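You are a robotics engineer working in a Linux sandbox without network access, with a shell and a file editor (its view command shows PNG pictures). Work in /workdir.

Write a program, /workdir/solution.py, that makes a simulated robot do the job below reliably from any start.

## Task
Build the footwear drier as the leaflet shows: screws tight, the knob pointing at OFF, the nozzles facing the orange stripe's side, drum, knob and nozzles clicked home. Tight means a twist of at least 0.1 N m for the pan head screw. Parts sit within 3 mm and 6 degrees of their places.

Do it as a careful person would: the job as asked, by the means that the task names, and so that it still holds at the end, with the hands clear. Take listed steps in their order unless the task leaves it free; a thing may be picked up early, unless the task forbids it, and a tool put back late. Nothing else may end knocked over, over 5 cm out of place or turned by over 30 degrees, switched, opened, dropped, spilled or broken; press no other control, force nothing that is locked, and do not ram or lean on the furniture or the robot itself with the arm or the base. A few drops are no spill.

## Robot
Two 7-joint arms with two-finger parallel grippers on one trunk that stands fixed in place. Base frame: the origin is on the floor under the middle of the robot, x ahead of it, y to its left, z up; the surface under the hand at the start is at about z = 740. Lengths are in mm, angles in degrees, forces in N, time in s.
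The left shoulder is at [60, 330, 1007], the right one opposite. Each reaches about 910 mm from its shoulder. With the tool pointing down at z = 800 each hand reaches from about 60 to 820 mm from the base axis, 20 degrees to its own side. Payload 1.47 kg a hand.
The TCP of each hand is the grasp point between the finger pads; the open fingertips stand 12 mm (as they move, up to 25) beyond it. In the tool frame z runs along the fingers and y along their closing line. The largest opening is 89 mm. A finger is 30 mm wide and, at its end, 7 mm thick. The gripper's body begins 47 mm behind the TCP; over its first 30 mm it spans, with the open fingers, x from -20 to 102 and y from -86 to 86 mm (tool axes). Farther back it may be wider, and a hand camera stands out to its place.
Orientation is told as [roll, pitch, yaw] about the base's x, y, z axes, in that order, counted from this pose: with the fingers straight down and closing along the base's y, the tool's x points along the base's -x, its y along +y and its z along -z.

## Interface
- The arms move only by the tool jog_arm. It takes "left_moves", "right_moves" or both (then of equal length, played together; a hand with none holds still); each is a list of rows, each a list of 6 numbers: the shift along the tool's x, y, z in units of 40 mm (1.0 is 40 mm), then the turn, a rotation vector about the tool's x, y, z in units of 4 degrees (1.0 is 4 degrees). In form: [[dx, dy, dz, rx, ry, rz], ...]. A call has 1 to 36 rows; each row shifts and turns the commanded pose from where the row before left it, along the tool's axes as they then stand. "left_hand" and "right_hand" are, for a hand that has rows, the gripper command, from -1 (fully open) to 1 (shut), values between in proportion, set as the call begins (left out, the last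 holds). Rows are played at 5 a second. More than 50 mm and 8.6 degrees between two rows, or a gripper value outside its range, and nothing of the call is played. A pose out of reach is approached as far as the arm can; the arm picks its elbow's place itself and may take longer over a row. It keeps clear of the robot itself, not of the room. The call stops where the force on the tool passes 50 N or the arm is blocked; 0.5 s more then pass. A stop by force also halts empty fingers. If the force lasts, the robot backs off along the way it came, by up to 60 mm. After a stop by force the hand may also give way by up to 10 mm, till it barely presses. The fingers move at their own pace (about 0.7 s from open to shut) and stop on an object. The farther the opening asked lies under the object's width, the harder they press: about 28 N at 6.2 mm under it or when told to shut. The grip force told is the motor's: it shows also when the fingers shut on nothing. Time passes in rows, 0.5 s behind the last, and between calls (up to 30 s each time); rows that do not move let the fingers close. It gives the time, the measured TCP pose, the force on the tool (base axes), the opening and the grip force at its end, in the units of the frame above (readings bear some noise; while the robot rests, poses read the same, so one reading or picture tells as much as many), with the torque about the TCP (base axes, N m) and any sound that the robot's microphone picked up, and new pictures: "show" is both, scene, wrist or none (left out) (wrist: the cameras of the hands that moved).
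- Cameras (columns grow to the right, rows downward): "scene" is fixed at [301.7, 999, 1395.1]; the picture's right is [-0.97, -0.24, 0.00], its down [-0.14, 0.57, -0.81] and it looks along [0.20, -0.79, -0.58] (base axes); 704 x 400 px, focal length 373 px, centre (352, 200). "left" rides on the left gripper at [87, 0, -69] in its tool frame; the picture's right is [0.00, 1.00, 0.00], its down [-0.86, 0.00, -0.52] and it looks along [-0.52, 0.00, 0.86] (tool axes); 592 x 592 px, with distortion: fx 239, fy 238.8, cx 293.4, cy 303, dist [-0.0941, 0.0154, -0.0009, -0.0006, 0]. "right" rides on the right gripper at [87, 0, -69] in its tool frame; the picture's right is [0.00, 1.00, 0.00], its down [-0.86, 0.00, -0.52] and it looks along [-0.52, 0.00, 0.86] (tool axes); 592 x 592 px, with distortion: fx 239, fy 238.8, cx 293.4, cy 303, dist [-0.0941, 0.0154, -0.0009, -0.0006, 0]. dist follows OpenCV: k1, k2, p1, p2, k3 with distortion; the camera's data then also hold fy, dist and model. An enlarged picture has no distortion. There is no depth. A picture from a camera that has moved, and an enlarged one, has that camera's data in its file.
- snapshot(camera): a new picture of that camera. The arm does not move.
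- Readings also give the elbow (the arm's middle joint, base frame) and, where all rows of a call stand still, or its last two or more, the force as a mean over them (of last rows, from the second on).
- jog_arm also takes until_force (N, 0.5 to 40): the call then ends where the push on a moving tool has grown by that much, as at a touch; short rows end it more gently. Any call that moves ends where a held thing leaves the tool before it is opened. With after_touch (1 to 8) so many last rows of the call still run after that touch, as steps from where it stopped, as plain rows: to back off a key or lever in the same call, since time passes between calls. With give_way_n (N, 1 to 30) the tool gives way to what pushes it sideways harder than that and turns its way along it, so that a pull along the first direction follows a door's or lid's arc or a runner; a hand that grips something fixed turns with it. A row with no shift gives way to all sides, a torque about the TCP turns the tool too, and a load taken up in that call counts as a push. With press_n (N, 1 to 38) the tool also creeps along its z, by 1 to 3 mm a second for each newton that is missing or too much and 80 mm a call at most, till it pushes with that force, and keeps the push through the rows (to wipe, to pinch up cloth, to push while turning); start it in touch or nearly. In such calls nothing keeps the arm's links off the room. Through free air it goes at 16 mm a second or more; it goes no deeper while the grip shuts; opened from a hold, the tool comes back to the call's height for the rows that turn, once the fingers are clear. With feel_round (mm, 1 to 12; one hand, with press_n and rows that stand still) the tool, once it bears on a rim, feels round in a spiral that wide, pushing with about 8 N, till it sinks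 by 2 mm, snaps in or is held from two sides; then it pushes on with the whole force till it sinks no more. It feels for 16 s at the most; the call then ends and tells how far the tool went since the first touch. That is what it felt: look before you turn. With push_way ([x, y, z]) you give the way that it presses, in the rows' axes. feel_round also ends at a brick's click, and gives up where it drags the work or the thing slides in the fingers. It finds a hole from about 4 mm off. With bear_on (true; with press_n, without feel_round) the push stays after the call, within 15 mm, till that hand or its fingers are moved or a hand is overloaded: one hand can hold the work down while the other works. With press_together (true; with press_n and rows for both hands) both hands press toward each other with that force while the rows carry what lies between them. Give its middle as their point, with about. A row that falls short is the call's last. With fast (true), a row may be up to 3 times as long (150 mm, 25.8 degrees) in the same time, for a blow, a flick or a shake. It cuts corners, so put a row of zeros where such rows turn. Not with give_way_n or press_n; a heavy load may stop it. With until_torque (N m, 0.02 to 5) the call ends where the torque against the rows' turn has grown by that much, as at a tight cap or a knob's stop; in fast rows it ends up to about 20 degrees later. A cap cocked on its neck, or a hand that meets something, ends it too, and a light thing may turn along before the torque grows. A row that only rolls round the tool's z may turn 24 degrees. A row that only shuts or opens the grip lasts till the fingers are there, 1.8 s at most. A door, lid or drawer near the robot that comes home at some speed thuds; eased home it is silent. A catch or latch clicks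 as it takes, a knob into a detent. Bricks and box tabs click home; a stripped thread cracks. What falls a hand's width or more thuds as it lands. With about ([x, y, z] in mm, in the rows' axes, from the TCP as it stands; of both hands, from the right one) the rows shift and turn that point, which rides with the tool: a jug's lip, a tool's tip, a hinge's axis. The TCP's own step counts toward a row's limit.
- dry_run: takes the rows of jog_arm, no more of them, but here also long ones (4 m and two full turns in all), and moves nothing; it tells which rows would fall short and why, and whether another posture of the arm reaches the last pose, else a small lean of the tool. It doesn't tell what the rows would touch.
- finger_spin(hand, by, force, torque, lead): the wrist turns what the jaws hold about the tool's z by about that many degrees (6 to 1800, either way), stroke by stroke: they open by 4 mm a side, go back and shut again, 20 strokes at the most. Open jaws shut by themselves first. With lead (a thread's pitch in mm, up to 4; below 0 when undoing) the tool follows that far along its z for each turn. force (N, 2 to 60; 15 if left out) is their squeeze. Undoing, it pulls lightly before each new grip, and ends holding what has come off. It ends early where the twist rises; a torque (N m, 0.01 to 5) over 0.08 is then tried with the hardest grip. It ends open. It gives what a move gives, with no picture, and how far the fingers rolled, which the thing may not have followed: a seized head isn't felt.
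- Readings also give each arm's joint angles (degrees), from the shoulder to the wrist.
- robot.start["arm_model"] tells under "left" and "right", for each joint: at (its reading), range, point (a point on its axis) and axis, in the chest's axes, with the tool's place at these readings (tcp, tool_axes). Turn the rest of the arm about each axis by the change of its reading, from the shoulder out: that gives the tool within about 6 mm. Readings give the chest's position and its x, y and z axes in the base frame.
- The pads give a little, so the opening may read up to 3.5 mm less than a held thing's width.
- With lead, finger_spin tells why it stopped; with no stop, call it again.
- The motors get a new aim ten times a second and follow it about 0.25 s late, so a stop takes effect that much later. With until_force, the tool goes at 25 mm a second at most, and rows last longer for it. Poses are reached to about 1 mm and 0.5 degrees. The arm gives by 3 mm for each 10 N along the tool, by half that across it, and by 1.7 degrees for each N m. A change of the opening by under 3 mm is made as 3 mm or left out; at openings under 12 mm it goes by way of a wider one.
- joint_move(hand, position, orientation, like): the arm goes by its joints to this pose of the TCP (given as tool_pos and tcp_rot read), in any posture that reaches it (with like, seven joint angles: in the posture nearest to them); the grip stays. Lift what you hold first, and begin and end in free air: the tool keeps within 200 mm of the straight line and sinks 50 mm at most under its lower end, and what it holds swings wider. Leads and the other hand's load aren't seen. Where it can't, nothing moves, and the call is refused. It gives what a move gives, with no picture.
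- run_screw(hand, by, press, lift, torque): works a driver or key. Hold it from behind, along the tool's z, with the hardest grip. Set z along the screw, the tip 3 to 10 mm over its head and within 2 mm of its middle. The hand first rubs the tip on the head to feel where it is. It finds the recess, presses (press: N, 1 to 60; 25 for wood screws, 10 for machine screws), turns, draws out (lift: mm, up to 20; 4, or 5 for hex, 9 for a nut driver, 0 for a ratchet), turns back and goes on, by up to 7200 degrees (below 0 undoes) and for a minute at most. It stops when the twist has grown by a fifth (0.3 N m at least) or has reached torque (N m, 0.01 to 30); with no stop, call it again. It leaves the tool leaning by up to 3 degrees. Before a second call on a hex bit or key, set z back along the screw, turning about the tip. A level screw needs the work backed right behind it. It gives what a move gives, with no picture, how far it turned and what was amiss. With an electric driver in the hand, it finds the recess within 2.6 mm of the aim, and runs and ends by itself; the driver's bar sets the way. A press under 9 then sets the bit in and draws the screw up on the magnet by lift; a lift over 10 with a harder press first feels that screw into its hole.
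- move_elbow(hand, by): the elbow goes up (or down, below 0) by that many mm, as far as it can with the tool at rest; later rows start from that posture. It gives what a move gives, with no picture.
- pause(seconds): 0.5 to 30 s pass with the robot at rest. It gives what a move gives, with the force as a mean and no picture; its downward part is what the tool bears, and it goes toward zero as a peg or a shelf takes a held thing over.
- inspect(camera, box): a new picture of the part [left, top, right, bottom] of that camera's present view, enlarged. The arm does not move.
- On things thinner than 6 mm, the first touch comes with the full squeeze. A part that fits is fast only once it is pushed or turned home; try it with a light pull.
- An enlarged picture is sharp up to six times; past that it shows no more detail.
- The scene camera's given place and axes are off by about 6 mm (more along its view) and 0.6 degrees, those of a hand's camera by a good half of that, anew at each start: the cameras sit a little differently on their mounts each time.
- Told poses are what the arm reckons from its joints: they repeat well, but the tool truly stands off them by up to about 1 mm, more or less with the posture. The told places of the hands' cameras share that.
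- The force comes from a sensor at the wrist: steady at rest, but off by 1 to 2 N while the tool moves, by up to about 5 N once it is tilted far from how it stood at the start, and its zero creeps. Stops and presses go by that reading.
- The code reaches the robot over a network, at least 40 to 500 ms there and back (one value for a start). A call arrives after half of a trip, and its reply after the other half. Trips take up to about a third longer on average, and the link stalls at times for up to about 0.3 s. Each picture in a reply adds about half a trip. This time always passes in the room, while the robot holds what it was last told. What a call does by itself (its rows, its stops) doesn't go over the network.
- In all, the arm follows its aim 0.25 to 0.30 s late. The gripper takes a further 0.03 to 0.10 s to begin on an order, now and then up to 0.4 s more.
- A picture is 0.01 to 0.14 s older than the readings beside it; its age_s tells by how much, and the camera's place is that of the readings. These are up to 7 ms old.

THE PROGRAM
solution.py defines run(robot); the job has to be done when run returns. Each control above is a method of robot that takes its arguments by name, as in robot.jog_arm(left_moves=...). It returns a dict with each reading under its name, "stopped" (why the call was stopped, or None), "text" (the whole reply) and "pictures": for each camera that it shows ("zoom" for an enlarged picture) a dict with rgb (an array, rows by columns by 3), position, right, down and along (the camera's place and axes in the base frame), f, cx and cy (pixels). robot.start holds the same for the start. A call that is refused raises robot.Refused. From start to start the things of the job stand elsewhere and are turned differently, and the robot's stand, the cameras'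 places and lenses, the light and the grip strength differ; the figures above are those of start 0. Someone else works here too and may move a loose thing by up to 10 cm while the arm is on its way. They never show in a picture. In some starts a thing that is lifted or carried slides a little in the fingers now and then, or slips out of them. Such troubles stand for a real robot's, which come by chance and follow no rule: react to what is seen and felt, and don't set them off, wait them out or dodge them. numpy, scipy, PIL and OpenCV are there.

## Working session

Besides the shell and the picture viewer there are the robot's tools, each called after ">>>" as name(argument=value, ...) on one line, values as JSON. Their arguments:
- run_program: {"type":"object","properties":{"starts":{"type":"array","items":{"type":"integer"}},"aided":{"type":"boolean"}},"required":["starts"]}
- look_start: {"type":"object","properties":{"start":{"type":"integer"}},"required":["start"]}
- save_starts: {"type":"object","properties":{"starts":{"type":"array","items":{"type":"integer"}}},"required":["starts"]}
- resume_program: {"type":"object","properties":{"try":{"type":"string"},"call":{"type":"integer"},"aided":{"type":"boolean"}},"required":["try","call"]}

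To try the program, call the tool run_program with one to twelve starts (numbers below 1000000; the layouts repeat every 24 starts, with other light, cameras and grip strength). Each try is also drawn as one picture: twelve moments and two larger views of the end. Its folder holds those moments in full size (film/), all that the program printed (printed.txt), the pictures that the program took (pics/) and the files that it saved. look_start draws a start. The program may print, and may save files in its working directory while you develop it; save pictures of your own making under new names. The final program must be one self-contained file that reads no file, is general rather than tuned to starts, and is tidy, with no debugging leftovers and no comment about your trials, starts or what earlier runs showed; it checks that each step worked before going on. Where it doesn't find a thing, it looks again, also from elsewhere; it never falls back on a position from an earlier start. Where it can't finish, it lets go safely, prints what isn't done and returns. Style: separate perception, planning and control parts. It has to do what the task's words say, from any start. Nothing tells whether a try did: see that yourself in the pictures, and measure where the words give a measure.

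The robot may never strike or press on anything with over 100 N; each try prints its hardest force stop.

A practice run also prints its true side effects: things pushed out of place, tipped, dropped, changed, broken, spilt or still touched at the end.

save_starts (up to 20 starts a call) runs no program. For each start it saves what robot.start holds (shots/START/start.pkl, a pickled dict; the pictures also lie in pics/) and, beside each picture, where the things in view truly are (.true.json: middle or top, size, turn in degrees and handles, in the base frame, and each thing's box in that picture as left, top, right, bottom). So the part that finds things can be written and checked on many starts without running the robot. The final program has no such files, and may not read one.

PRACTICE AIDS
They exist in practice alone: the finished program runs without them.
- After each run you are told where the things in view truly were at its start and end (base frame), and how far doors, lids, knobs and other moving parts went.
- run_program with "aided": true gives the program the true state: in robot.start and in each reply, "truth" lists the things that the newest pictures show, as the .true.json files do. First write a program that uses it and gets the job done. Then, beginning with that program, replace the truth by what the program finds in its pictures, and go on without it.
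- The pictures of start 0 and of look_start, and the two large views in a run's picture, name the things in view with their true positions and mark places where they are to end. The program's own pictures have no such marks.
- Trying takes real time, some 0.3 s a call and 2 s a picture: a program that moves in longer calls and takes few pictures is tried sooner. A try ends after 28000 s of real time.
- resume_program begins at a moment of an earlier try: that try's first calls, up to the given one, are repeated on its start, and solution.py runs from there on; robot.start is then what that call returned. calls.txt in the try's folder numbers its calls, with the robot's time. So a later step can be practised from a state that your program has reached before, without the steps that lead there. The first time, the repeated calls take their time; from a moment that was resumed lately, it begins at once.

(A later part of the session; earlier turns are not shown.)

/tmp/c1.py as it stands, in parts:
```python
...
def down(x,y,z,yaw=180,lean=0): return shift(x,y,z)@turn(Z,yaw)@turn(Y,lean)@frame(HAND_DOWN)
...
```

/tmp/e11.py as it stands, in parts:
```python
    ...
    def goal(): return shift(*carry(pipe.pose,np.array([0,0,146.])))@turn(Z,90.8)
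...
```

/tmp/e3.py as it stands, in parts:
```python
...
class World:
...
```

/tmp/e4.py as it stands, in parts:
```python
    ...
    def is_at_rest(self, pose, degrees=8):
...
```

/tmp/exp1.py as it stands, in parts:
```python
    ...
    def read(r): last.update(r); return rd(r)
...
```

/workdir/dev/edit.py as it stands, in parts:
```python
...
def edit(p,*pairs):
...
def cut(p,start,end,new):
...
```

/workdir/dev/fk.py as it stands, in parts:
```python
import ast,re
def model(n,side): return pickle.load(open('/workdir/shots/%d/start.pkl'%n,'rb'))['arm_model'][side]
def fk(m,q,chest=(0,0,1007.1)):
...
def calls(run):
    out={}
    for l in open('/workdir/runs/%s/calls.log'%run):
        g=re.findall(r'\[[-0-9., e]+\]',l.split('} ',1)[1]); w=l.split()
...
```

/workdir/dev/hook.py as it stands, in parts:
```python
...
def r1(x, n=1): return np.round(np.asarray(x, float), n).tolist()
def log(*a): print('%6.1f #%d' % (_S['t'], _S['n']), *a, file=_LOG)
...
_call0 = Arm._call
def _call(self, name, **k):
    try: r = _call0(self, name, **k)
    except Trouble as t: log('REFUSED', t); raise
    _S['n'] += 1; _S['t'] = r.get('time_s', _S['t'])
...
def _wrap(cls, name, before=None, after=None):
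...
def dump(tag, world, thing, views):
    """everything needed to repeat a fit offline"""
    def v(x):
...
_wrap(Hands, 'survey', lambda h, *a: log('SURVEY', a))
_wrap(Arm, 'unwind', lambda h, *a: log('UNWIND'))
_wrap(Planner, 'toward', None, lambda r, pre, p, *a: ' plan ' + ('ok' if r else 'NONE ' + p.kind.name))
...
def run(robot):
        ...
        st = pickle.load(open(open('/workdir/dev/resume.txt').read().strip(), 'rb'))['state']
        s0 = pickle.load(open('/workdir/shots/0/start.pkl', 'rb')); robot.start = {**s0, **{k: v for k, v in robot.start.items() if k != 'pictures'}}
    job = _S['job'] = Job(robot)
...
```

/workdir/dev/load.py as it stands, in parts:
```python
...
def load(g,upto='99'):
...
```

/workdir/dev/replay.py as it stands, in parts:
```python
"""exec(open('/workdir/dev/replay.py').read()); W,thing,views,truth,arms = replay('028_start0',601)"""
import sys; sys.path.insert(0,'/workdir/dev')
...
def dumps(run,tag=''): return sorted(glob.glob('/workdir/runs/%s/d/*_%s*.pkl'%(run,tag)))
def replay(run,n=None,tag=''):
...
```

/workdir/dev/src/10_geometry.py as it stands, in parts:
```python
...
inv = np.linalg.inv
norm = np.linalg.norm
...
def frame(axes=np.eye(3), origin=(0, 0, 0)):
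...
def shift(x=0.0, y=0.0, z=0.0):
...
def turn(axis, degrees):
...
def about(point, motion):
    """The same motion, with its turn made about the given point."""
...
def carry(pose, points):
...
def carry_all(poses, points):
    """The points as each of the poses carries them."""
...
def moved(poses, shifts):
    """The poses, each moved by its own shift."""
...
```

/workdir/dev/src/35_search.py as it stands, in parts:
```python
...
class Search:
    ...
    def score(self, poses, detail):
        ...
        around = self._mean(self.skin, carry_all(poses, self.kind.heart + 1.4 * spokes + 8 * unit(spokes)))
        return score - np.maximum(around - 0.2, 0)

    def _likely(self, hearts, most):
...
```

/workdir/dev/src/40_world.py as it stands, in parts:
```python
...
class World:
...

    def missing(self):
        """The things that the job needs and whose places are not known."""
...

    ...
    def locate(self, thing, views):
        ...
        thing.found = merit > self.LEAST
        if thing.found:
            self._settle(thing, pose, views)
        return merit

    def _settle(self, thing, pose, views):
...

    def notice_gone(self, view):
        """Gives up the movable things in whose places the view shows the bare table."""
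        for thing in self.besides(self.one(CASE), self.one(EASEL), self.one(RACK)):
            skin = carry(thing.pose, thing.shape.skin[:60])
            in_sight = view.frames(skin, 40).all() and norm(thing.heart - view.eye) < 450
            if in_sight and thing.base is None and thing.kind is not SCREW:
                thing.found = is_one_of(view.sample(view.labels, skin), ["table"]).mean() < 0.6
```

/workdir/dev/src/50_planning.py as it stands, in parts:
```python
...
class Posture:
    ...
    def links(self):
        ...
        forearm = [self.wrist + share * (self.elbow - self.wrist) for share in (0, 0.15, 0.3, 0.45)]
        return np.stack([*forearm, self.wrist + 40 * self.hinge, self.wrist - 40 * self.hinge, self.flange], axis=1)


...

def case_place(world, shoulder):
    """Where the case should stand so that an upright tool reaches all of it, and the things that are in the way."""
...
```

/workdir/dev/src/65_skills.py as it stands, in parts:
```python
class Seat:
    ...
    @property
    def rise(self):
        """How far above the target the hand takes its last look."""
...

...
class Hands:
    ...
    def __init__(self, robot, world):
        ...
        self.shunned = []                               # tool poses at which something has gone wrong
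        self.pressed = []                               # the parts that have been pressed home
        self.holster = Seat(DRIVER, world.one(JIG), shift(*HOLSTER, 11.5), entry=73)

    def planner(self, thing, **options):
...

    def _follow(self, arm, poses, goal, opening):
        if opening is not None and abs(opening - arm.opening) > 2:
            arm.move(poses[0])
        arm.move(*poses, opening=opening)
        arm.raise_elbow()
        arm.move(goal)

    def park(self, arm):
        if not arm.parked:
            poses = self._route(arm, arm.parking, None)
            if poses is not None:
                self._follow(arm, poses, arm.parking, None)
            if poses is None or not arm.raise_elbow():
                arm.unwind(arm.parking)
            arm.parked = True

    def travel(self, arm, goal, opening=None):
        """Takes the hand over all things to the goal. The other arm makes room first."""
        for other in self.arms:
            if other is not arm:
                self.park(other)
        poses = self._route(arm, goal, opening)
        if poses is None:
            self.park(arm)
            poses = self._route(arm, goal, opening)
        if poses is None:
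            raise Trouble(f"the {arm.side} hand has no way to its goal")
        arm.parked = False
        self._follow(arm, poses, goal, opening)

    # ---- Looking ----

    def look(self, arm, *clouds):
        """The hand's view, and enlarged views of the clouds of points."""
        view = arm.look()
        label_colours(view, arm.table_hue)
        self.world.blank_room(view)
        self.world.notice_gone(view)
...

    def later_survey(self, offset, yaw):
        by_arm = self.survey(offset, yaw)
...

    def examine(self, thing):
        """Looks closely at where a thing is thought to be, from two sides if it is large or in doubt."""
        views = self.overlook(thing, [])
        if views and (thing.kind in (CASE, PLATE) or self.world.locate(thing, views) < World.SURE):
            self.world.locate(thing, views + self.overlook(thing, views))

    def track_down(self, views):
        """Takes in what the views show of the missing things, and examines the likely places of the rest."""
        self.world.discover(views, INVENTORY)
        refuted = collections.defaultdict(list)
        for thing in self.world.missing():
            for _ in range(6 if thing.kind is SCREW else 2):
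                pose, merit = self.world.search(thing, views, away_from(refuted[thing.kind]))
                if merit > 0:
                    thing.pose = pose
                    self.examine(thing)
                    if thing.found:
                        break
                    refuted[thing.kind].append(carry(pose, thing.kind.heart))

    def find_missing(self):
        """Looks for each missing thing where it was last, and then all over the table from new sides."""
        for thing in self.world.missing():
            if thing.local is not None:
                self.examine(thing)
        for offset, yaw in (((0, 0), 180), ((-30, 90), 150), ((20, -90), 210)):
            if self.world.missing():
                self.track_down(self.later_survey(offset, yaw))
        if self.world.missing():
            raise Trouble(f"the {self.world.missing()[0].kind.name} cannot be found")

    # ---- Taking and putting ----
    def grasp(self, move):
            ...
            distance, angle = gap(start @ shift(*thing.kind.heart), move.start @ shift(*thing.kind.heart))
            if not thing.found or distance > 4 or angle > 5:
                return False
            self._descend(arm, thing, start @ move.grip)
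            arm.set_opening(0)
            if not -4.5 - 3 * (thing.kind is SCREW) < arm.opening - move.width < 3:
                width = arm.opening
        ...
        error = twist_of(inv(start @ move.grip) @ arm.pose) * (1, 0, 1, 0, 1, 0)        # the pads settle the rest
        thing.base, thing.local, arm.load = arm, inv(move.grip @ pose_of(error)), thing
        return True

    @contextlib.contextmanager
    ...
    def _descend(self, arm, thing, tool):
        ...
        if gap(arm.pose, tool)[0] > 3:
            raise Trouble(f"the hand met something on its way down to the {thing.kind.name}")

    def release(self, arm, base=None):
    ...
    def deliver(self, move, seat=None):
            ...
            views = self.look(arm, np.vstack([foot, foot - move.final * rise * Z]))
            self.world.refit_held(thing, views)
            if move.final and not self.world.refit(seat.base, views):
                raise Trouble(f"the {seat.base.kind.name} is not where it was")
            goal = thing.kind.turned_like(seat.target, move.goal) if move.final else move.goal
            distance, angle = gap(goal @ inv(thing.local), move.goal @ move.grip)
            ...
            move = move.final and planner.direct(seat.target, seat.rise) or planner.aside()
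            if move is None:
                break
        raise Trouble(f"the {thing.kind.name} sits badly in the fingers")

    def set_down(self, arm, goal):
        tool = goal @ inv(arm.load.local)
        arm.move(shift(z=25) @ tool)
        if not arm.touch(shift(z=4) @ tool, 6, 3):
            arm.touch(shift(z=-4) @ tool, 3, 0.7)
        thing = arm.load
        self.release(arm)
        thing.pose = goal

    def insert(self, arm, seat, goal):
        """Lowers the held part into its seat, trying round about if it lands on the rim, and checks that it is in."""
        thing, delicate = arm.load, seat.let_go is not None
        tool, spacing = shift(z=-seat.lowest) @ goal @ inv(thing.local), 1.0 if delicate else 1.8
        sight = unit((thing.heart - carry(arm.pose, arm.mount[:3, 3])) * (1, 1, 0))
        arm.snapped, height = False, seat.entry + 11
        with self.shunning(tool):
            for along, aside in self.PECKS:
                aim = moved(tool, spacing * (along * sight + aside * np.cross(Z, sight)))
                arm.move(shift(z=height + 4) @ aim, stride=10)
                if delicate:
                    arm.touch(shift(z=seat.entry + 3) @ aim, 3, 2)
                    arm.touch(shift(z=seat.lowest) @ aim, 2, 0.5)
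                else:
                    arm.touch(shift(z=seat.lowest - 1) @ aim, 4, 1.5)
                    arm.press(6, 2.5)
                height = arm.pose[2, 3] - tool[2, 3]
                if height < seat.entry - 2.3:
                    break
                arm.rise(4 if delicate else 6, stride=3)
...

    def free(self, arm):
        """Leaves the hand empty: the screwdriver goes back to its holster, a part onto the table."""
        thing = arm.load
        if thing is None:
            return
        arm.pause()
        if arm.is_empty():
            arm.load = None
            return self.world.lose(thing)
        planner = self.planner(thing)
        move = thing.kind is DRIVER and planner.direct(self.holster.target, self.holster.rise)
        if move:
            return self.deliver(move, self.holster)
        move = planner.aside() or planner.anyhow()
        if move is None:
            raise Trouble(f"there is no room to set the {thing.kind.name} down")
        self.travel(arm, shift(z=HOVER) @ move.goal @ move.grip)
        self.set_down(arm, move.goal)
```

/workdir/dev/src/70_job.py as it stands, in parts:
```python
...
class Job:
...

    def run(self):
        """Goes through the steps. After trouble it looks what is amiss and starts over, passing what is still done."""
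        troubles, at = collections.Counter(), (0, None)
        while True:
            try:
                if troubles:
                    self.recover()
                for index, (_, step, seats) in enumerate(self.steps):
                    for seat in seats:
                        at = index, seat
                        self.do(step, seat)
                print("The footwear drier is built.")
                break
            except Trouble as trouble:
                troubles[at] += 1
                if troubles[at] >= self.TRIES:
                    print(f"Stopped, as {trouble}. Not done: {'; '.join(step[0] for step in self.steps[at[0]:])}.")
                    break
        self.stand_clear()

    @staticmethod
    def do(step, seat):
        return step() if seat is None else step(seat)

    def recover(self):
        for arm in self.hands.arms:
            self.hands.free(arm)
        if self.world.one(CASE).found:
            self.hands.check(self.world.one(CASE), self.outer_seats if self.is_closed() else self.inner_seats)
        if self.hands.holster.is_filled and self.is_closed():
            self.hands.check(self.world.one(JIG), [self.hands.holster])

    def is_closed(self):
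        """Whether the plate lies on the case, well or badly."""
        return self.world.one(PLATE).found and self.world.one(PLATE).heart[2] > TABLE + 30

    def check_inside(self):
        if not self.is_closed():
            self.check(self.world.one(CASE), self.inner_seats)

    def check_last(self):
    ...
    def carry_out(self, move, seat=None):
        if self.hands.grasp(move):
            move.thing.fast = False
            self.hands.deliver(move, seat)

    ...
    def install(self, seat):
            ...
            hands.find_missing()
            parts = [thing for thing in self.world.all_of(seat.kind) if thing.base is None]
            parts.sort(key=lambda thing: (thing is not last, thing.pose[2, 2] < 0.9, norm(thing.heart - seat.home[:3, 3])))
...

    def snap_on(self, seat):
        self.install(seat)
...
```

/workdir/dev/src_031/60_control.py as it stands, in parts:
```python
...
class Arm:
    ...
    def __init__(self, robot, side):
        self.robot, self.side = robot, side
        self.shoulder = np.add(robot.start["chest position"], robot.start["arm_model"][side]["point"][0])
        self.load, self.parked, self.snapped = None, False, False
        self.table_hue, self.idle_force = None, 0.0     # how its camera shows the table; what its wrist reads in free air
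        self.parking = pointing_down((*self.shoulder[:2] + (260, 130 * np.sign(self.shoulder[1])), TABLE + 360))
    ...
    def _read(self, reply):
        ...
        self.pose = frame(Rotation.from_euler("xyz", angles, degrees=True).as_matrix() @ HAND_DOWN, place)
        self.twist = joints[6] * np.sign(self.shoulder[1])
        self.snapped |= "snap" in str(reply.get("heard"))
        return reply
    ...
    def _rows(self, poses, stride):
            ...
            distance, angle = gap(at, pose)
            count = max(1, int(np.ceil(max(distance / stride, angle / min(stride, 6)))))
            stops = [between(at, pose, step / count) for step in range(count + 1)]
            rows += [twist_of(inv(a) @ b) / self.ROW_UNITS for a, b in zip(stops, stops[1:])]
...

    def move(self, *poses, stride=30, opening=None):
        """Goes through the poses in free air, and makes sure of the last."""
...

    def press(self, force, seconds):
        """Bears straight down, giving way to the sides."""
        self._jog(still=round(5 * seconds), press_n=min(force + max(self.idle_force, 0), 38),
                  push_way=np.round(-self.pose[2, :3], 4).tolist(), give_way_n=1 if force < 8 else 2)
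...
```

```bash
cd /workdir; grep -n 'forearm on' runs/*/calls.log | cut -c1-330; grep -h -B6 'way down to the screw' runs/031_*/log.txt | cut -c1-170 | head -24
```

```text
runs/031_start5/calls.log:668:859 1825.3 jog_arm l {'left_moves': 12, 'until_force': 8} [658.5, -1.8, 794.5] [-7.9, 34.1, 84.6] [0.0, 0.0, -0.1] 67.3 [-2.1, 49.3, 31.7, 91.2, 16.1, 29.2, -89.5] [312.0, 312.1, 1164.1] stopped in row 12 (left hand): the arm was blocked (forearm on something outside); the commanded pose is now the 
runs/031_start9/calls.log:796:998 1982.0 jog_arm l {'left_moves': 33, 'until_force': 3} [602.7, -116.4, 787.1] [2.7, -35.0, -107.9] [-1.7, 0.4, -1.0] 52.2 [18.3, 54.1, 19.3, 76.2, 26.3, 44.4, 83.7] [307.0, 230.0, 1138.9] stopped in row 33 (left hand): the arm was blocked (forearm on something outside); the commanded pose is now 
1466.6 #855   locate screw 0.60 at [458.0, 325.0, 745.0] d[0.4, 0.4, -0.0, -8.8, -0.1, 0.0] ERR[-0.1, 1.4, 0.1] tilt 79/79 
1476.1 #860   locate screw 0.54 at [458.0, 325.0, 745.0] d[-0.3, -0.2, 0.2, -1.6, -0.0, 0.0] ERR[-0.4, 1.2, 0.3] tilt 79/79 
1476.1 #860  plan ok 
1476.1 #860 GRASP screw l c12.7 w11 lean 0/0 tw 87/96 [457.0, 319.0, 768.0]->[690.0, 414.0, 768.0] 
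1483.6 #866   locate screw 0.58 at [458.0, 323.0, 745.0] d[0.2, -2.2, -0.0, 2.8, -0.0, -0.0] ERR[-0.2, -1.0, 0.3] tilt 79/79 
1487.8 #868    . l jog_ until=8 [457.7, 316.1, 795.4] F [1.5, 0.0, 0.4] o 18.8 TOUCH  
1487.8 #868 TROUBLE the hand met something on its way down to the screw
--
1496.8 #877     refit plate True 0.76 d[-0.2, 0.4, -0.4, -0.0, 0.0, -0.0] ERR[-1.1, 0.4, -0.2] tilt 0/0 yaw+0 
1496.8 #877   measure screw [0.75, 0.76, 0.77] d[-0.5, -0.3, -3.1, -1.3, 0.1, -0.0] ERR[-1.7, 0.7, -2.9] tilt 1/0 
1496.8 #877  plan ok 
1496.8 #877 GRASP screw l c12.7 w11 lean 0/0 tw -95/-85 [457.0, 317.0, 768.0]->[595.0, 575.0, 768.0] 
1507.2 #883   locate screw 0.60 at [458.0, 325.0, 745.0] d[0.2, 2.3, 0.0, 0.7, -0.0, -0.0] ERR[0.0, 1.3, 0.3] tilt 79/79 
1511.3 #885    . l jog_ until=8 [458.5, 318.8, 795.4] F [1.4, -0.5, 1.1] o 19.2 TOUCH  
1511.3 #885 TROUBLE the hand met something on its way down to the screw
--
1520.3 #894     refit plate True 0.76 d[-0.2, 0.5, -0.3, -0.0, 0.0, 0.0] ERR[-1.2, 0.0, 0.1] tilt 0/0 yaw+0 
1520.3 #894   measure screw [0.75, 0.76, 0.61] d[-0.2, 0.8, -1.9, 0.2, 0.1, 0.0] ERR[-1.5, 1.3, -1.6] tilt 0/0 
1520.3 #894  plan ok 
1520.3 #894 GRASP screw l c14.2 w11 lean 0/0 tw 83/96 [458.0, 319.0, 768.0]->[690.0, 414.0, 768.0] 
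1530.1 #900   locate screw 0.59 at [458.0, 322.0, 745.0] d[-0.2, -2.5, -0.0, -0.9, -0.0, 0.0] ERR[-0.2, -1.2, 0.3] tilt 79/79 
1533.9 #902    . l jog_ until=8 [457.8, 316.4, 796.5] F [1.4, 0.1, 1.5] o 18.4 TOUCH  
1533.9 #902 TROUBLE the hand met something on its way down to the screw
--
```

```bash
cd /workdir; grep -l 'way down to the screw' runs/031_*/log.txt; cat > /tmp/fa.py <<'EOF'
exec(open('/workdir/dev/replay.py').read())
for run,n in (('031_start5',859),('031_start9',998)):
    f=[f for f in dumps(run) if int(f.split('/')[-1][:4])<=n+1][-1]; W,t,views,truth,arms=replay(f)
    line=[l for l in open('/workdir/runs/%s/calls.log'%run) if l.startswith('%d '%n)][0]
    import re; v=[eval(x) for x in re.findall(r'\[[-0-9., ]+\]',line)]
    pose=frame(Rotation.from_euler('xyz',v[1],degrees=True).as_matrix()@HAND_DOWN,v[0]); P=Posture(arms[0].shoulder,pose[None])
    print(f[14:],'elbow real',v[4],'planned',r1(P.elbow[0],0),'wrist',r1(P.wrist[0],0))
    line=np.linspace(P.wrist[0],v[4],21)
    for th in W.besides():
        d=norm(th.skin()[:,None]-line,axis=2); 
        if d.min()<120: print('  ',th.kind.name,'dist %.0f at share %.2f'%(d.min(),d.min(0).argmin()/20),r1(th.skin()[d.min(1).argmin()],0))
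    print('  room',Relief(W.besides(t)).room(P.links(),Relief.FOREARM))
EOF
python3 /tmp/fa.py; f=$(grep -l 'way down to the screw' runs/031_*/log.txt | head -1); grep -B22 -m1 'way down to the screw' $f | cut -c1-170 | head -18
```

```text
runs/031_start8/log.txt
031_start5/d/0859_trouble.pkl elbow real [312.0, 312.1, 1164.1] planned [284.0, 236.0, 1179.0] wrist [564.0, 119.0, 1003.0]
   nozzle dist 108 at share 0.05 [552.0, 195.0, 927.0]
  room [array([-9.0218387])]
031_start9/d/0995_held.pkl elbow real [307.0, 230.0, 1138.9] planned [287.0, 193.0, 1143.0] wrist [560.0, 27.0, 998.0]
   long pipe dist 90 at share 0.10 [550.0, 117.0, 956.0]
  room [array([-31.680267])]
1425.3 #827    . r move by=20.8 [610.0, -39.9, 1060.2] F [0.2, 1.5, -0.1] o 88.7   
1436.8 #836    . r move by=15.4 [370.5, -240.3, 1059.7] F [0.4, 1.0, -0.2] o 88.7   
1438.8 #839 discover; missing ['screw'] 
1438.8 #839 EXAMINE screw [458.0, 324.0, 745.0]
1446.0 #841    . r move by=33.4 [320.4, -459.5, 1100.4] F [-0.7, -0.1, 0.6] o 88.7   
1451.6 #843    . l jog_ [457.7, 344.2, 836.3] F [1.5, 0.8, 1.7] o 88.7 stopped in row 20 (left hand): the force on the tool passed its limit at 99 N (the reading  
1451.6 #843 TROUBLE the left arm fell 16 mm short: stopped in row 20 (left hand): the force on the tool passed its limit at 99 N (the readings are from after the stop); t
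1451.6 #843 CHECK case
1458.2 #850     refit case True 0.77 d[0.2, -0.2, 0.2, -0.0, 0.0, -0.0] ERR[-0.8, 1.2, 0.5] tilt 0/0 yaw+0 
1458.2 #850     refit plate True 0.79 d[0.1, -0.0, 0.2, -0.0, -0.0, -0.0] ERR[-0.9, 0.4, -0.1] tilt 0/0 yaw+0 
1458.2 #850     refit case True 0.73 d[0.0, -0.3, 0.2, -0.0, -0.0, -0.0] ERR[-0.8, 0.9, 0.8] tilt 0/0 yaw+0 
1458.2 #850   measure plate [0.73, 0.77] d[0.1, -0.2, 0.2, -0.0, -0.2, -0.0] ERR[-0.9, 0.1, 0.1] tilt 0/0 yaw+0 
1458.2 #850     refit case True 0.76 d[-0.1, 0.3, -0.3, -0.0, 0.0, -0.0] ERR[-0.9, 1.2, 0.5] tilt 0/0 yaw+0 
1458.2 #850     refit plate True 0.77 d[-0.2, 0.4, -0.3, -0.0, 0.0, -0.0] ERR[-0.9, 0.3, -0.1] tilt 0/0 yaw+0 
1458.2 #850   measure screw [0.76, 0.77, 0.64] d[-0.6, 0.7, -3.0, 0.2, 0.5, -0.0] ERR[-1.6, 1.4, -2.7] tilt 0/0 
1458.2 #850 EXAMINE screw [458.0, 324.0, 745.0]
1466.6 #855   locate screw 0.60 at [458.0, 325.0, 745.0] d[0.4, 0.4, -0.0, -8.8, -0.1, 0.0] ERR[-0.1, 1.4, 0.1] tilt 79/79 
1476.1 #860   locate screw 0.54 at [458.0, 325.0, 745.0] d[-0.3, -0.2, 0.2, -1.6, -0.0, 0.0] ERR[-0.4, 1.2, 0.3] tilt 79/79 
```

```bash
cd /workdir; cat dev/fk.py | cut -c1-220; cat > /tmp/fa.py <<'EOF'
exec(open('/workdir/dev/replay.py').read())
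import re
M=pickle.load(open('/workdir/shots/0/start.pkl','rb')); chest=np.array(M['chest position']); A=M['arm_model']['left']
def joints(q):
    T=np.eye(4); out=[]
    for p,a,at,x in zip(A['point'],A['axis'],A['at'],q):
        out.append((carry(T,np.array(p,float))+chest,T[:3,:3]@a)); T=T@about(np.array(p,float),turn(a,x-at))
    return out,carry(T,np.array(A['tcp'],float))+chest
for run,n in (('031_start5',859),('031_start9',998)):
    f=[f for f in dumps(run) if int(f.split('/')[-1][:4])<=n+1][-1]; W,t,views,truth,arms=replay(f)
    line=[l for l in open('/workdir/runs/%s/calls.log'%run) if l.startswith('%d '%n)][0]
    v=[eval(x) for x in re.findall(r'\[[-0-9., ]+\]',line)]
    J,tcp=joints(v[3]); print(r1(tcp,0),v[0])
    for i in (3,4,5,6): print('  j',i+1,r1(J[i][0],0),r1(J[i][1],2))
    o=J[5][0]; F=np.c_[J[4][1],J[5][1],np.cross(J[4][1],J[5][1])]
    for th in W.besides():
        s=th.skin(); d=norm(s-o,axis=1)
        if d.min()<170: print('  ',th.kind.name,r1(s[d.argmin()],0),'in forearm/hinge/third',r1((s[d.argmin()]-o)@F,0), 'tool',r1(carry(inv(frame(Rotation.from_euler('xyz',v[1],degrees=True).as_matrix()@HAND_DOWN,v[0])),s[d.argmin()]),0))
EOF
python3 /tmp/fa.py; ls runs/031_start9/film
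```

```text
import ast,re
def model(n,side): return pickle.load(open('/workdir/shots/%d/start.pkl'%n,'rb'))['arm_model'][side]
def fk(m,q,chest=(0,0,1007.1)):
    T=shift(*chest); pts=[]; axes=[]
    for p,a,q0,qi in zip(m['point'],m['axis'],m['at'],q):
        pts.append(carry(T,np.array(p,float))); axes.append(T[:3,:3]@a); T=T@about(p,turn(a,qi-q0))
    return np.array(pts),np.array(axes),T@frame(np.array(m['tool_axes']).T,m['tcp'])
def calls(run):
    out={}
    for l in open('/workdir/runs/%s/calls.log'%run):
        g=re.findall(r'\[[-0-9., e]+\]',l.split('} ',1)[1]); w=l.split()
        if len(g)>=5: out[int(w[0])]=dict(t=float(w[1]),name=w[2],side=w[3],pos=np.array(eval(g[0])),rot=eval(g[1]),F=eval(g[2]),q=np.array(eval(g[3])),elbow=np.array(eval(g[4])))
    return out
def tool(c): return frame(Rotation.from_euler("xyz", c['rot'], degrees=True).as_matrix() @ HAND_DOWN, c['pos'])
[659.0, -2.0, 795.0] [658.5, -1.8, 794.5]
  j 4 [312.0, 312.0, 1164.0] [0.31, 0.86, -0.4]
  j 5 [563.0, 140.0, 988.0] [-0.56, 0.51, 0.66]
  j 6 [563.0, 140.0, 988.0] [0.09, 0.82, -0.56]
  j 7 [646.0, 83.0, 918.0] [-0.08, 0.57, 0.82]
   long pipe [643.0, 202.0, 955.0] in forearm/hinge/third [-36.0, 77.0, -65.0] tool [-77.0, 0.0, -248.0]
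   short pipe [559.0, 196.0, 896.0] in forearm/hinge/third [-30.0, 98.0, 35.0] tool [-99.0, 91.0, -204.0]
   nozzle [557.0, 194.0, 926.0] in forearm/hinge/third [-11.0, 79.0, 22.0] tool [-80.0, 89.0, -227.0]
[603.0, -116.0, 787.0] [602.7, -116.4, 787.1]
  j 4 [307.0, 230.0, 1139.0] [0.48, 0.84, -0.27]
  j 5 [561.0, 37.0, 991.0] [-0.59, 0.53, 0.6]
  j 6 [561.0, 37.0, 991.0] [0.14, 0.81, -0.57]
  j 7 [623.0, -32.0, 909.0] [0.13, 0.56, 0.82]
   long pipe [554.0, 116.0, 956.0] in forearm/hinge/third [25.0, 83.0, 4.0] tool [72.0, -105.0, -262.0]
   short pipe [642.0, 140.0, 896.0] in forearm/hinge/third [-50.0, 150.0, -38.0] tool [148.0, -30.0, -238.0]
   nozzle [642.0, 137.0, 924.0] in forearm/hinge/third [-34.0, 131.0, -53.0] tool [129.0, -29.0, -260.0]
00_0s.png
01_48s.png
02_120s.png
03_170s.png
04_279s.png
05_434s.png
06_675s.png
07_915s.png
08_1209s.png
09_1416s.png
10_1744s.png
11_2088s.png
```

```bash
cd /workdir; cat > /tmp/e6.py <<'EOF'
import sys; sys.path.insert(0,'/workdir/dev')
from edit import *
edit('50',("self.wrist + 40 * self.hinge, self.wrist - 40 * self.hinge","self.wrist + 50 * self.hinge, self.wrist - 50 * self.hinge"),
('''def case_place(''','''Stroke = collections.namedtuple("Stroke", "cost arm thing start end")
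Stroke.__doc__ = "An arm moves a thing with its shut fingertips, which go from the start to the end."


def plan_stroke(world, thing, arms, shunned):
    """A stroke that brings a thing, which no grip fits, to more open ground: a push from behind, or a drag from above."""
    around, everything = Relief(world.besides(thing)), Relief(world.besides())
    skin, (points, margins) = thing.skin()[:300], hand_cloud(0)
    strokes, lengths = [], np.arange(10, 61, 10)
    for angle in range(0, 360, 20):
        way = bearing(angle)
        slid = skin + lengths[:, None, None] * way
        free = np.cumprod((around.room(slid, 0)[0] > -3) & (world.inset(slid).min(1) > 30)) > 0
        if not free.any():
            continue
        crowded = np.mean(around.room(slid[free][:, :, None], Relief.WIDE)[0] < -20, axis=1) - lengths[free] / 200
        backs = np.arange(0, thing.shape.radius + 20, 5)
        tools = np.array([pointing_down(thing.heart - back * way, angle + yaw) for back in backs for yaw in (0, 90, 180, 270)])
        tools = moved(tools, (1 - everything.room(carry_all(tools, points), margins)[0])[:, None] * Z)
        grasp = skin[:, 2].max() - tools[:, 2, 3] + fingertip(0)
        behind = np.repeat(backs, 4)
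        ends = moved(tools, np.outer(lengths[free][crowded.argmin()] + 10 * (behind > 0), way))
        costs = np.where(behind == 0, 1.5 + excess(-grasp, 3, 6), excess(-grasp, -12, -3) + behind / 100) + 3 * crowded.min()
        for share in (0.3, 0.6, 1):
            costs += lowering_cost(around, moved(tools + share * (ends - tools), 2 * Z), hand_cloud(0))
        for pose in shunned:
            costs += norm((tools - pose)[:, :3] / (0.6, 0.6, 0.6, 30), axis=(1, 2)) < 1
        for arm in arms:
            posture = Posture(arm.shoulder, tools)
            total = np.where(around.room(posture.links(), Relief.FOREARM)[0] > 0, costs + posture.cost(), np.inf)
            if np.isfinite(total.min()):
                strokes.append(Stroke(total.min(), arm, thing, tools[total.argmin()], ends[total.argmin()]))
    return cheapest(strokes)


def case_place('''))
edit('35',("        return score - np.maximum(around - 0.2, 0)\n","        return score - np.clip(around - 0.2, 0, 0.3 if self.kind in PIPES else 1)\n"))
edit('40',('''    def missing(self):''','''    def movable(self):
        """The things that stand free on the table, and are large enough to be missed from afar."""
        return [thing for thing in self.besides() if thing.base is None and thing.kind not in (CASE, EASEL, RACK, SCREW)]

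    def strays(self):
        """The loose parts that lie in or on the case."""
        back = inv(self.one(CASE).pose)
        return [thing for thing in self.loose() if (np.abs(carry(back, thing.skin())[:, :2]) < (108, 83)).all(1).any()]

    def missing(self):'''))
cut('40','    def notice_gone',None,'''    def notice_gone(self, view):
        """Gives up the things in whose places the view shows the bare table."""
        for thing in self.movable():
            skin = thing.skin()[:60]
            if view.frames(skin, 40).all() and norm(thing.heart - view.eye) < 450:
                thing.found = is_one_of(view.sample(view.labels, skin), ["table"]).mean() < 0.6

    def review(self, views):
        """Gives up the things that views of the whole table do not show in their places."""
        for thing in self.movable():
            pose, merit = Search(thing.kind, views, self.besides(thing)).refine(thing.pose, 2.0)
            thing.found = merit > self.LEAST and gap(pose, thing.pose)[0] < 6
''')
edit('60',('''        self.load, self.parked, self.snapped = None, False, False
''','''        self.load, self.parked = None, False
        self.snapped, self.bumped = False, False        # whether a click was heard; whether it ran into something
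'''),
('''        self.twist = joints[6] * np.sign(self.shoulder[1])
''','''        self.twist, self.wound_up = joints[6] * np.sign(self.shoulder[1]), abs(joints[0]) > 115
'''),
("            count = max(1, int(np.ceil(max(distance / stride, angle / min(stride, 6)))))\n",
 "            count = max(1, int(np.ceil(max(distance / stride, angle / min(stride, 6), (at - pose)[2, 3] / 14))))\n"))
cut('60','    def move(self','    def rise(','''    def move(self, *poses, stride=30, **options):
        """Goes through the poses in free air, and makes sure of the last."""
        for path in (poses, poses[-1:], poses[-1:]):
            stopped = self._jog(path, stride, **options)
            distance, angle = gap(self.pose, poses[-1])
            if stopped or distance > 25:
                break
            if distance < 1.5 and angle < 1:
                return
        if stopped or distance > 3.5 or angle > 2:
            self.bumped |= bool(stopped) and "left the tool" not in stopped
            raise Trouble(f"the {self.side} arm fell {distance:.0f} mm short ({stopped or 'out of reach'})")

''')
edit('60',('''    def press(self, force, seconds):
        """Bears straight down, giving way to the sides."""
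''','''    def wipe(self, pose, force):
        """Goes to the pose while bearing on what is under the fingers."""
        self._jog([pose], 3, press_n=force)

    def press(self, force, seconds):
        """Bears straight down, giving way to the sides."""
'''))
cut('65','    def _follow(','    # ---- Looking','''    def _follow(self, arm, poses, goal, opening):
        """Straight up, along the poses, and then warily straight down."""
        if gap(arm.aim, poses[0])[0] > 2:
            arm.move(poses[0])
        arm.move(*poses, opening=opening)
        arm.raise_elbow()
        if gap(arm.aim, goal)[0] > 0.5:
            arm.move(goal, until_force=12)

    def park(self, arm):
        if not arm.parked:
            poses = self._route(arm, arm.parking, None)
            if poses is not None:
                try:
                    self._follow(arm, poses, arm.parking, None)
                except Trouble:
                    if arm.bumped or arm.load is not None:
                        raise
            if gap(arm.pose, arm.parking)[0] > 10 or not arm.raise_elbow() or arm.wound_up:
                arm.unwind(arm.parking)
            arm.parked = True

    def travel(self, arm, goal, opening=None):
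        """Takes the hand over all things to the goal. The other arm makes room first."""
        for other in self.arms:
            if other is not arm or (arm.wound_up and arm.load is None):
                self.park(other)
        poses = self._route(arm, goal, opening)
        if poses is None:
            self.park(arm)
            poses = self._route(arm, goal, opening)
        if poses is None:
            raise Trouble(f"the {arm.side} hand has no way to its goal")
        arm.parked = False
        self._follow(arm, poses, goal, opening)

''')
cut('65','    def examine(','    def find_missing','''    def examine(self, thing):
        """Looks closely at where a thing is thought to be, and from further sides as long as doubt remains."""
        views = self.overlook(thing, []) if thing.kind in (CASE, PLATE) else []
        for _ in range(3):
            earlier, before = views[-2:], thing.heart
            views = earlier + self.overlook(thing, earlier)
            if len(views) == len(earlier):
                return
            merit = self.world.locate(thing, views)
            settled, plain = norm(thing.heart - before) < 15, thing.kind.is_at_rest(thing.pose)
            if (plain and merit > (World.SURE if settled else 0.72)) or (earlier and settled):
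                return

    def track_down(self, views):
        """Takes in what the views show of the missing things, and examines the likely places of the rest."""
        case, refuted = self.world.one(CASE), collections.defaultdict(list)
        self.world.discover(views, INVENTORY)
        for thing in self.world.missing():
            for _ in range(6 if thing.kind is SCREW else 2):
                pose, merit = self.world.search(thing, views, away_from(refuted[thing.kind]))
                if merit > 0 and not thing.found:
                    thing.pose = pose
                    self.examine(thing)
                    refuted[thing.kind] += [] if thing.found else [carry(pose, thing.kind.heart)]
                if thing.found:
                    break
            if case.found and not thing.found:
                thing.pose = case.pose @ shift(z=LEDGE)
                self.examine(thing)

''')
edit('65',("                if merit > 0 and not thing.found:\n","                if merit > 0:\n"),
('''                    refuted[thing.kind] += [] if thing.found else [carry(pose, thing.kind.heart)]
                if thing.found:
                    break
''','''                    if thing.found:
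                        break
                    refuted[thing.kind].append(carry(pose, thing.kind.heart))
'''),
('''            if not thing.found or distance > 4 or angle > 5:
                return False
''','''            if not thing.found or distance > 4 or angle > 5:
                if thing.found and thing.base is None and not thing.kind.is_at_rest(thing.pose):
                    self.examine(thing)
                return False
'''),
('''            raise Trouble(f"the hand met something on its way down to the {thing.kind.name}")
''','''            arm.bumped = True
            raise Trouble(f"the hand met something on its way down to the {thing.kind.name}")
'''),
('''            self.world.refit_held(thing, views)
            if move.final and not self.world.refit(seat.base, views):
                raise Trouble(f"the {seat.base.kind.name} is not where it was")
''','''            if not self.world.refit_held(thing, views):
                break
            if move.final and not self.world.refit(seat.base, views):
                if seat is self.holster:
                    self.world.locate(seat.base, views)
                raise Trouble(f"the {seat.base.kind.name} is not where it was")
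'''),
("                if height < seat.entry - 2.3:\n","                if height < seat.entry - max(2.3, 0.3 * (seat.entry - seat.lowest)):\n"))
cut('65','    def set_down(','    def insert(','''    def set_down(self, arm, goal):
        """Lowers the held thing till it touches, and lets go. If that is not where it should, it has to be sought."""
        thing, tool = arm.load, goal @ inv(arm.load.local)
        arm.move(shift(z=HOVER - 10) @ tool, until_force=6)
        for height, force, stride in ((4, 6, 5), (-4, 3, 0.7), (-60, 3, 2)):
            if arm.touch(shift(z=height) @ tool, force, stride):
                break
        as_planned = gap(arm.pose, tool)[0] < 6 and thing.kind.is_at_rest(goal)
        self.release(arm)
        thing.pose, thing.found = goal, as_planned

    def nudge(self, stroke):
        """Pushes or drags a thing with the shut fingertips. It and its neighbours must then be sought anew."""
        arm = stroke.arm
        self.shunned.append(stroke.start)
        self.travel(arm, shift(z=30) @ stroke.start, 0)
        on_top = norm((stroke.start[:3, 3] - stroke.thing.heart)[:2]) < 1
        if arm.touch(shift(z=-8 * on_top) @ stroke.start, 3, 1.5):
            arm.wipe(shift(z=arm.aim[2, 3] - stroke.end[2, 3]) @ stroke.end, 4)
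        else:
            arm.touch(stroke.end, 8, 3)
        arm.rise(HOVER)
        for thing in self.world.loose():
            thing.found = norm(thing.heart - stroke.thing.heart) > stroke.thing.shape.radius + 30

''')
cut('65','    def free(',None,'''    def free(self, arm):
        """Leaves the hand empty: the screwdriver goes back to its holster, a part onto the table."""
        thing = arm.load
        if thing is None:
            return
        arm.pause()
        if arm.is_empty():
            arm.load = None
            return self.world.lose(thing)
        seen = self.world.refit_held(thing, self.look(arm, thing.corners()))
        planner = self.planner(thing)
        if thing.kind is DRIVER and seen and self.holster.is_open and self.holster_tries < 3:
            move = planner.direct(self.holster.target, self.holster.rise)
            if move:
                self.holster_tries += 1
                return self.deliver(move, self.holster)
        move = planner.aside() or planner.anyhow()
        if move is None:
            raise Trouble(f"there is no room to set the {thing.kind.name} down")
        self.travel(arm, shift(z=HOVER) @ move.goal @ move.grip)
        self.set_down(arm, move.goal)
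        thing.found &= seen

    def back_off(self):
        """Lifts the hands that have run into something. Returns whether there were any."""
        bumped = [arm for arm in self.arms if arm.bumped]
        for arm in bumped:
            with contextlib.suppress(Trouble):
                arm.rise(40, stride=10)
            arm.bumped = False
        return bool(bumped)
''')
edit('65',('''        self.pressed = []                               # the parts that have been pressed home
''','''        self.pressed = []                               # the parts that have been pressed home
        self.holster_tries = 0                          # how often the screwdriver, as now held, has been taken there
'''),
('''        thing.base, thing.local, arm.load = arm, inv(move.grip @ pose_of(error)), thing
''','''        thing.base, thing.local, arm.load = arm, inv(move.grip @ pose_of(error)), thing
        self.holster_tries = 0
'''))
cut('70','    def run(self):','    def is_closed','''    def run(self):
        """Goes through the steps. After trouble it looks what is amiss and starts over, passing what is still done."""
        troubles, at = collections.Counter(), None
        while True:
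            try:
                if troubles:
                    self.recover(thorough=troubles[at] in (3, 6))
                for text, step, seats in self.steps:
                    for seat in seats:
                        at = text, seat
                        self.do(step, seat)
                print("The footwear drier is built.")
                break
            except Trouble as trouble:
                troubles[at] += 1
                if troubles[at] >= self.TRIES:
                    print(f"Stopped, as {trouble}. Not done: {'; '.join(self.left_to_do(at[0]))}.")
                    break
        self.stand_clear()

    @staticmethod
    def do(step, seat):
        return step() if seat is None else step(seat)

    def left_to_do(self, failed):
        """The step that has failed, and those whose parts are not in place or not fast."""
        return [text for text, step, seats in self.steps if text == failed or step == self.check_last or any(
            seat is not None and not (seat.is_filled and (seat.thing.fast or step == self.install)) for seat in seats)]

    def recover(self, thorough):
        """Empties the hands and checks the work. After a bump, or if asked to, it checks the whole table."""
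        hands, world = self.hands, self.world
        thorough |= hands.back_off()
        for arm in hands.arms:
            hands.free(arm)
        if thorough and world.edges is not None:
            world.review(hands.later_survey())
        if world.one(CASE).found:
            hands.check(world.one(CASE), self.outer_seats if self.is_closed() else self.inner_seats)
        if hands.holster.is_filled and world.one(JIG).found and self.is_closed():
            hands.check(world.one(JIG), [hands.holster])

''')
edit('65',("    def later_survey(self, offset, yaw):","    def later_survey(self, offset=(0, 0), yaw=180):"))
edit('70',('''        for arm in self.hands.arms:
            for action in''','''        self.hands.back_off()
        for arm in self.hands.arms:
            for action in'''),
('''        if self.hands.grasp(move):
            move.thing.fast = False
''','''        if isinstance(move, Stroke):
            self.hands.nudge(move)
        elif self.hands.grasp(move):
            move.thing.fast = False
'''))
cut('70','            parts = [thing for thing in self.world.all_of(seat.kind)','            if move is None:\n                for part','''            strays, parts = self.world.strays(), [thing for thing in self.world.all_of(seat.kind) if thing.base is None]
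            parts.sort(key=lambda part: (part not in strays, part is not last, part.pose[2, 2] < 0.9,
                                         norm(part.heart - seat.home[:3, 3])))
            for part in parts:
                if seat.holds(part):
                    return seat.take(part)
            move = next(filter(None, self.moves_toward(seat, parts, strays)), None)
''')
edit('70',('''    def snap_on(self, seat):''','''    def moves_toward(self, seat, parts, strays):
        """Plans for the next move, the most wanted first. What lies astray on the drier goes before all else."""
        hands, world = self.hands, self.world
        for stray in strays:
            planner = hands.planner(stray)
            yield planner.toward(seat.target, seat.rise) if stray in parts else planner.aside()
        for stray in strays:
            yield plan_stroke(world, stray, hands.arms, hands.shunned)
        for part in parts:
            yield hands.planner(part).toward(seat.target, seat.rise)
        for part in parts:
            yield plan_clearing(world, part, hands.arms, hands.shunned, seat.target, seat.rise)
        for part in parts:
            yield plan_stroke(world, part, hands.arms, hands.shunned)

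    def snap_on(self, seat):'''))
edit('/workdir/dev/hook.py',("_wrap(Arm, 'unwind'","""_wrap(Hands, 'nudge', lambda h, s: log('NUDGE', s.thing.kind.name, s.arm.side[0], 'c%.1f' % s.cost, r1(s.thing.heart, 0), r1(s.start[:3, 3], 0), r1(s.end[:3, 3], 0)))
_wrap(World, 'review', lambda w, v: dump('review', w, None, v), lambda r, pre, w, v: 'REVIEW; missing %s' % [t.kind.name for t in w.missing()])
_wrap(Arm, 'unwind'"""),
("""    try: r = _call0(self, name, **k)
""","""    if _S['t'] > 4200: log('TIME CAP'); raise KeyboardInterrupt
    try: r = _call0(self, name, **k)
"""))
EOF
python3 /tmp/e6.py; cat > /tmp/st.py <<'EOF'
exec(open('/workdir/dev/replay.py').read())
for run,n in (('031_start7',1625),('031_start11',2788),('031_start2',899),('031_start6',219),('031_start1',741),('031_start1',1053),('031_start2',70)):
    W,t,views,truth,arms=replay(run,n,'locate'); W.locate(t,views); J=W.job; H=J.hands
    seat=[s for s in W.seats if s.kind is t.kind and s.is_open]
    t0=time.process_time()
    s=plan_stroke(W,t,arms,[]); print(run,n,t.kind.name,'strays',[x.kind.name for x in W.strays()],'stroke',s and (round(s.cost,1),s.arm.side,r1(t.heart,0),r1(s.start[:3,3],0),r1(s.end[:3,3],0)),'%.1fs'%(time.process_time()-t0))
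    P=H.planner(t); m=P.toward(seat[0].target,seat[0].rise) if seat else P.aside()
    print('    move',m and (round(m.cost,1),m.arm.side,m.width,m.final,round(angle_between((m.start@m.grip)[:3,2],-Z))),'%.1fs'%(time.process_time()-t0))
EOF
python3 /tmp/st.py
```

```text
031_start7 1625 nozzle strays [] stroke (np.float64(1.3), 'left', [691.0, 55.0, 756.0], [691.0, 55.0, 799.0], [645.0, 94.0, 799.0]) 0.1s
    move (np.float64(13.0), 'left', np.float64(46.0), False, 7) 2.9s
031_start11 2788 nozzle strays [] stroke (np.float64(-0.5), 'right', [527.0, -9.0, 765.0], [521.0, 26.0, 806.0], [533.0, -43.0, 806.0]) 0.1s
    move None 0.1s
031_start2 899 long pipe strays ['long pipe'] stroke (np.float64(1.1), 'left', [567.0, 354.0, 826.0], [522.0, 432.0, 864.0], [542.0, 397.0, 864.0]) 0.2s
    move (np.float64(4.3), 'left', np.int64(26), True, 22) 0.6s
031_start6 219 motor strays ['motor'] stroke None 0.0s
    move (np.float64(1.5), 'left', np.int64(36), True, 0) 0.2s
031_start1 741 short pipe strays ['short pipe'] stroke (np.float64(2.8), 'left', [708.0, 62.0, 785.0], [666.0, 26.0, 781.0], [681.0, 39.0, 781.0]) 0.1s
    move (np.float64(6.5), 'left', np.int64(26), True, 12) 4.9s
031_start1 1053 nozzle strays [] stroke (np.float64(-0.4), 'left', [473.0, 159.0, 763.0], [479.0, 193.0, 776.0], [467.0, 124.0, 776.0]) 0.1s
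    move (np.float64(16.1), 'left', np.float64(53.0), False, 34) 10.8s
031_start2 70 pod strays [] stroke (np.float64(0.9), 'left', [510.0, 755.0, 752.0], [483.0, 777.0, 766.0], [537.0, 732.0, 766.0]) 0.1s
    move (np.float64(0.7), 'left', np.int64(30), False, 0) 0.6s
```

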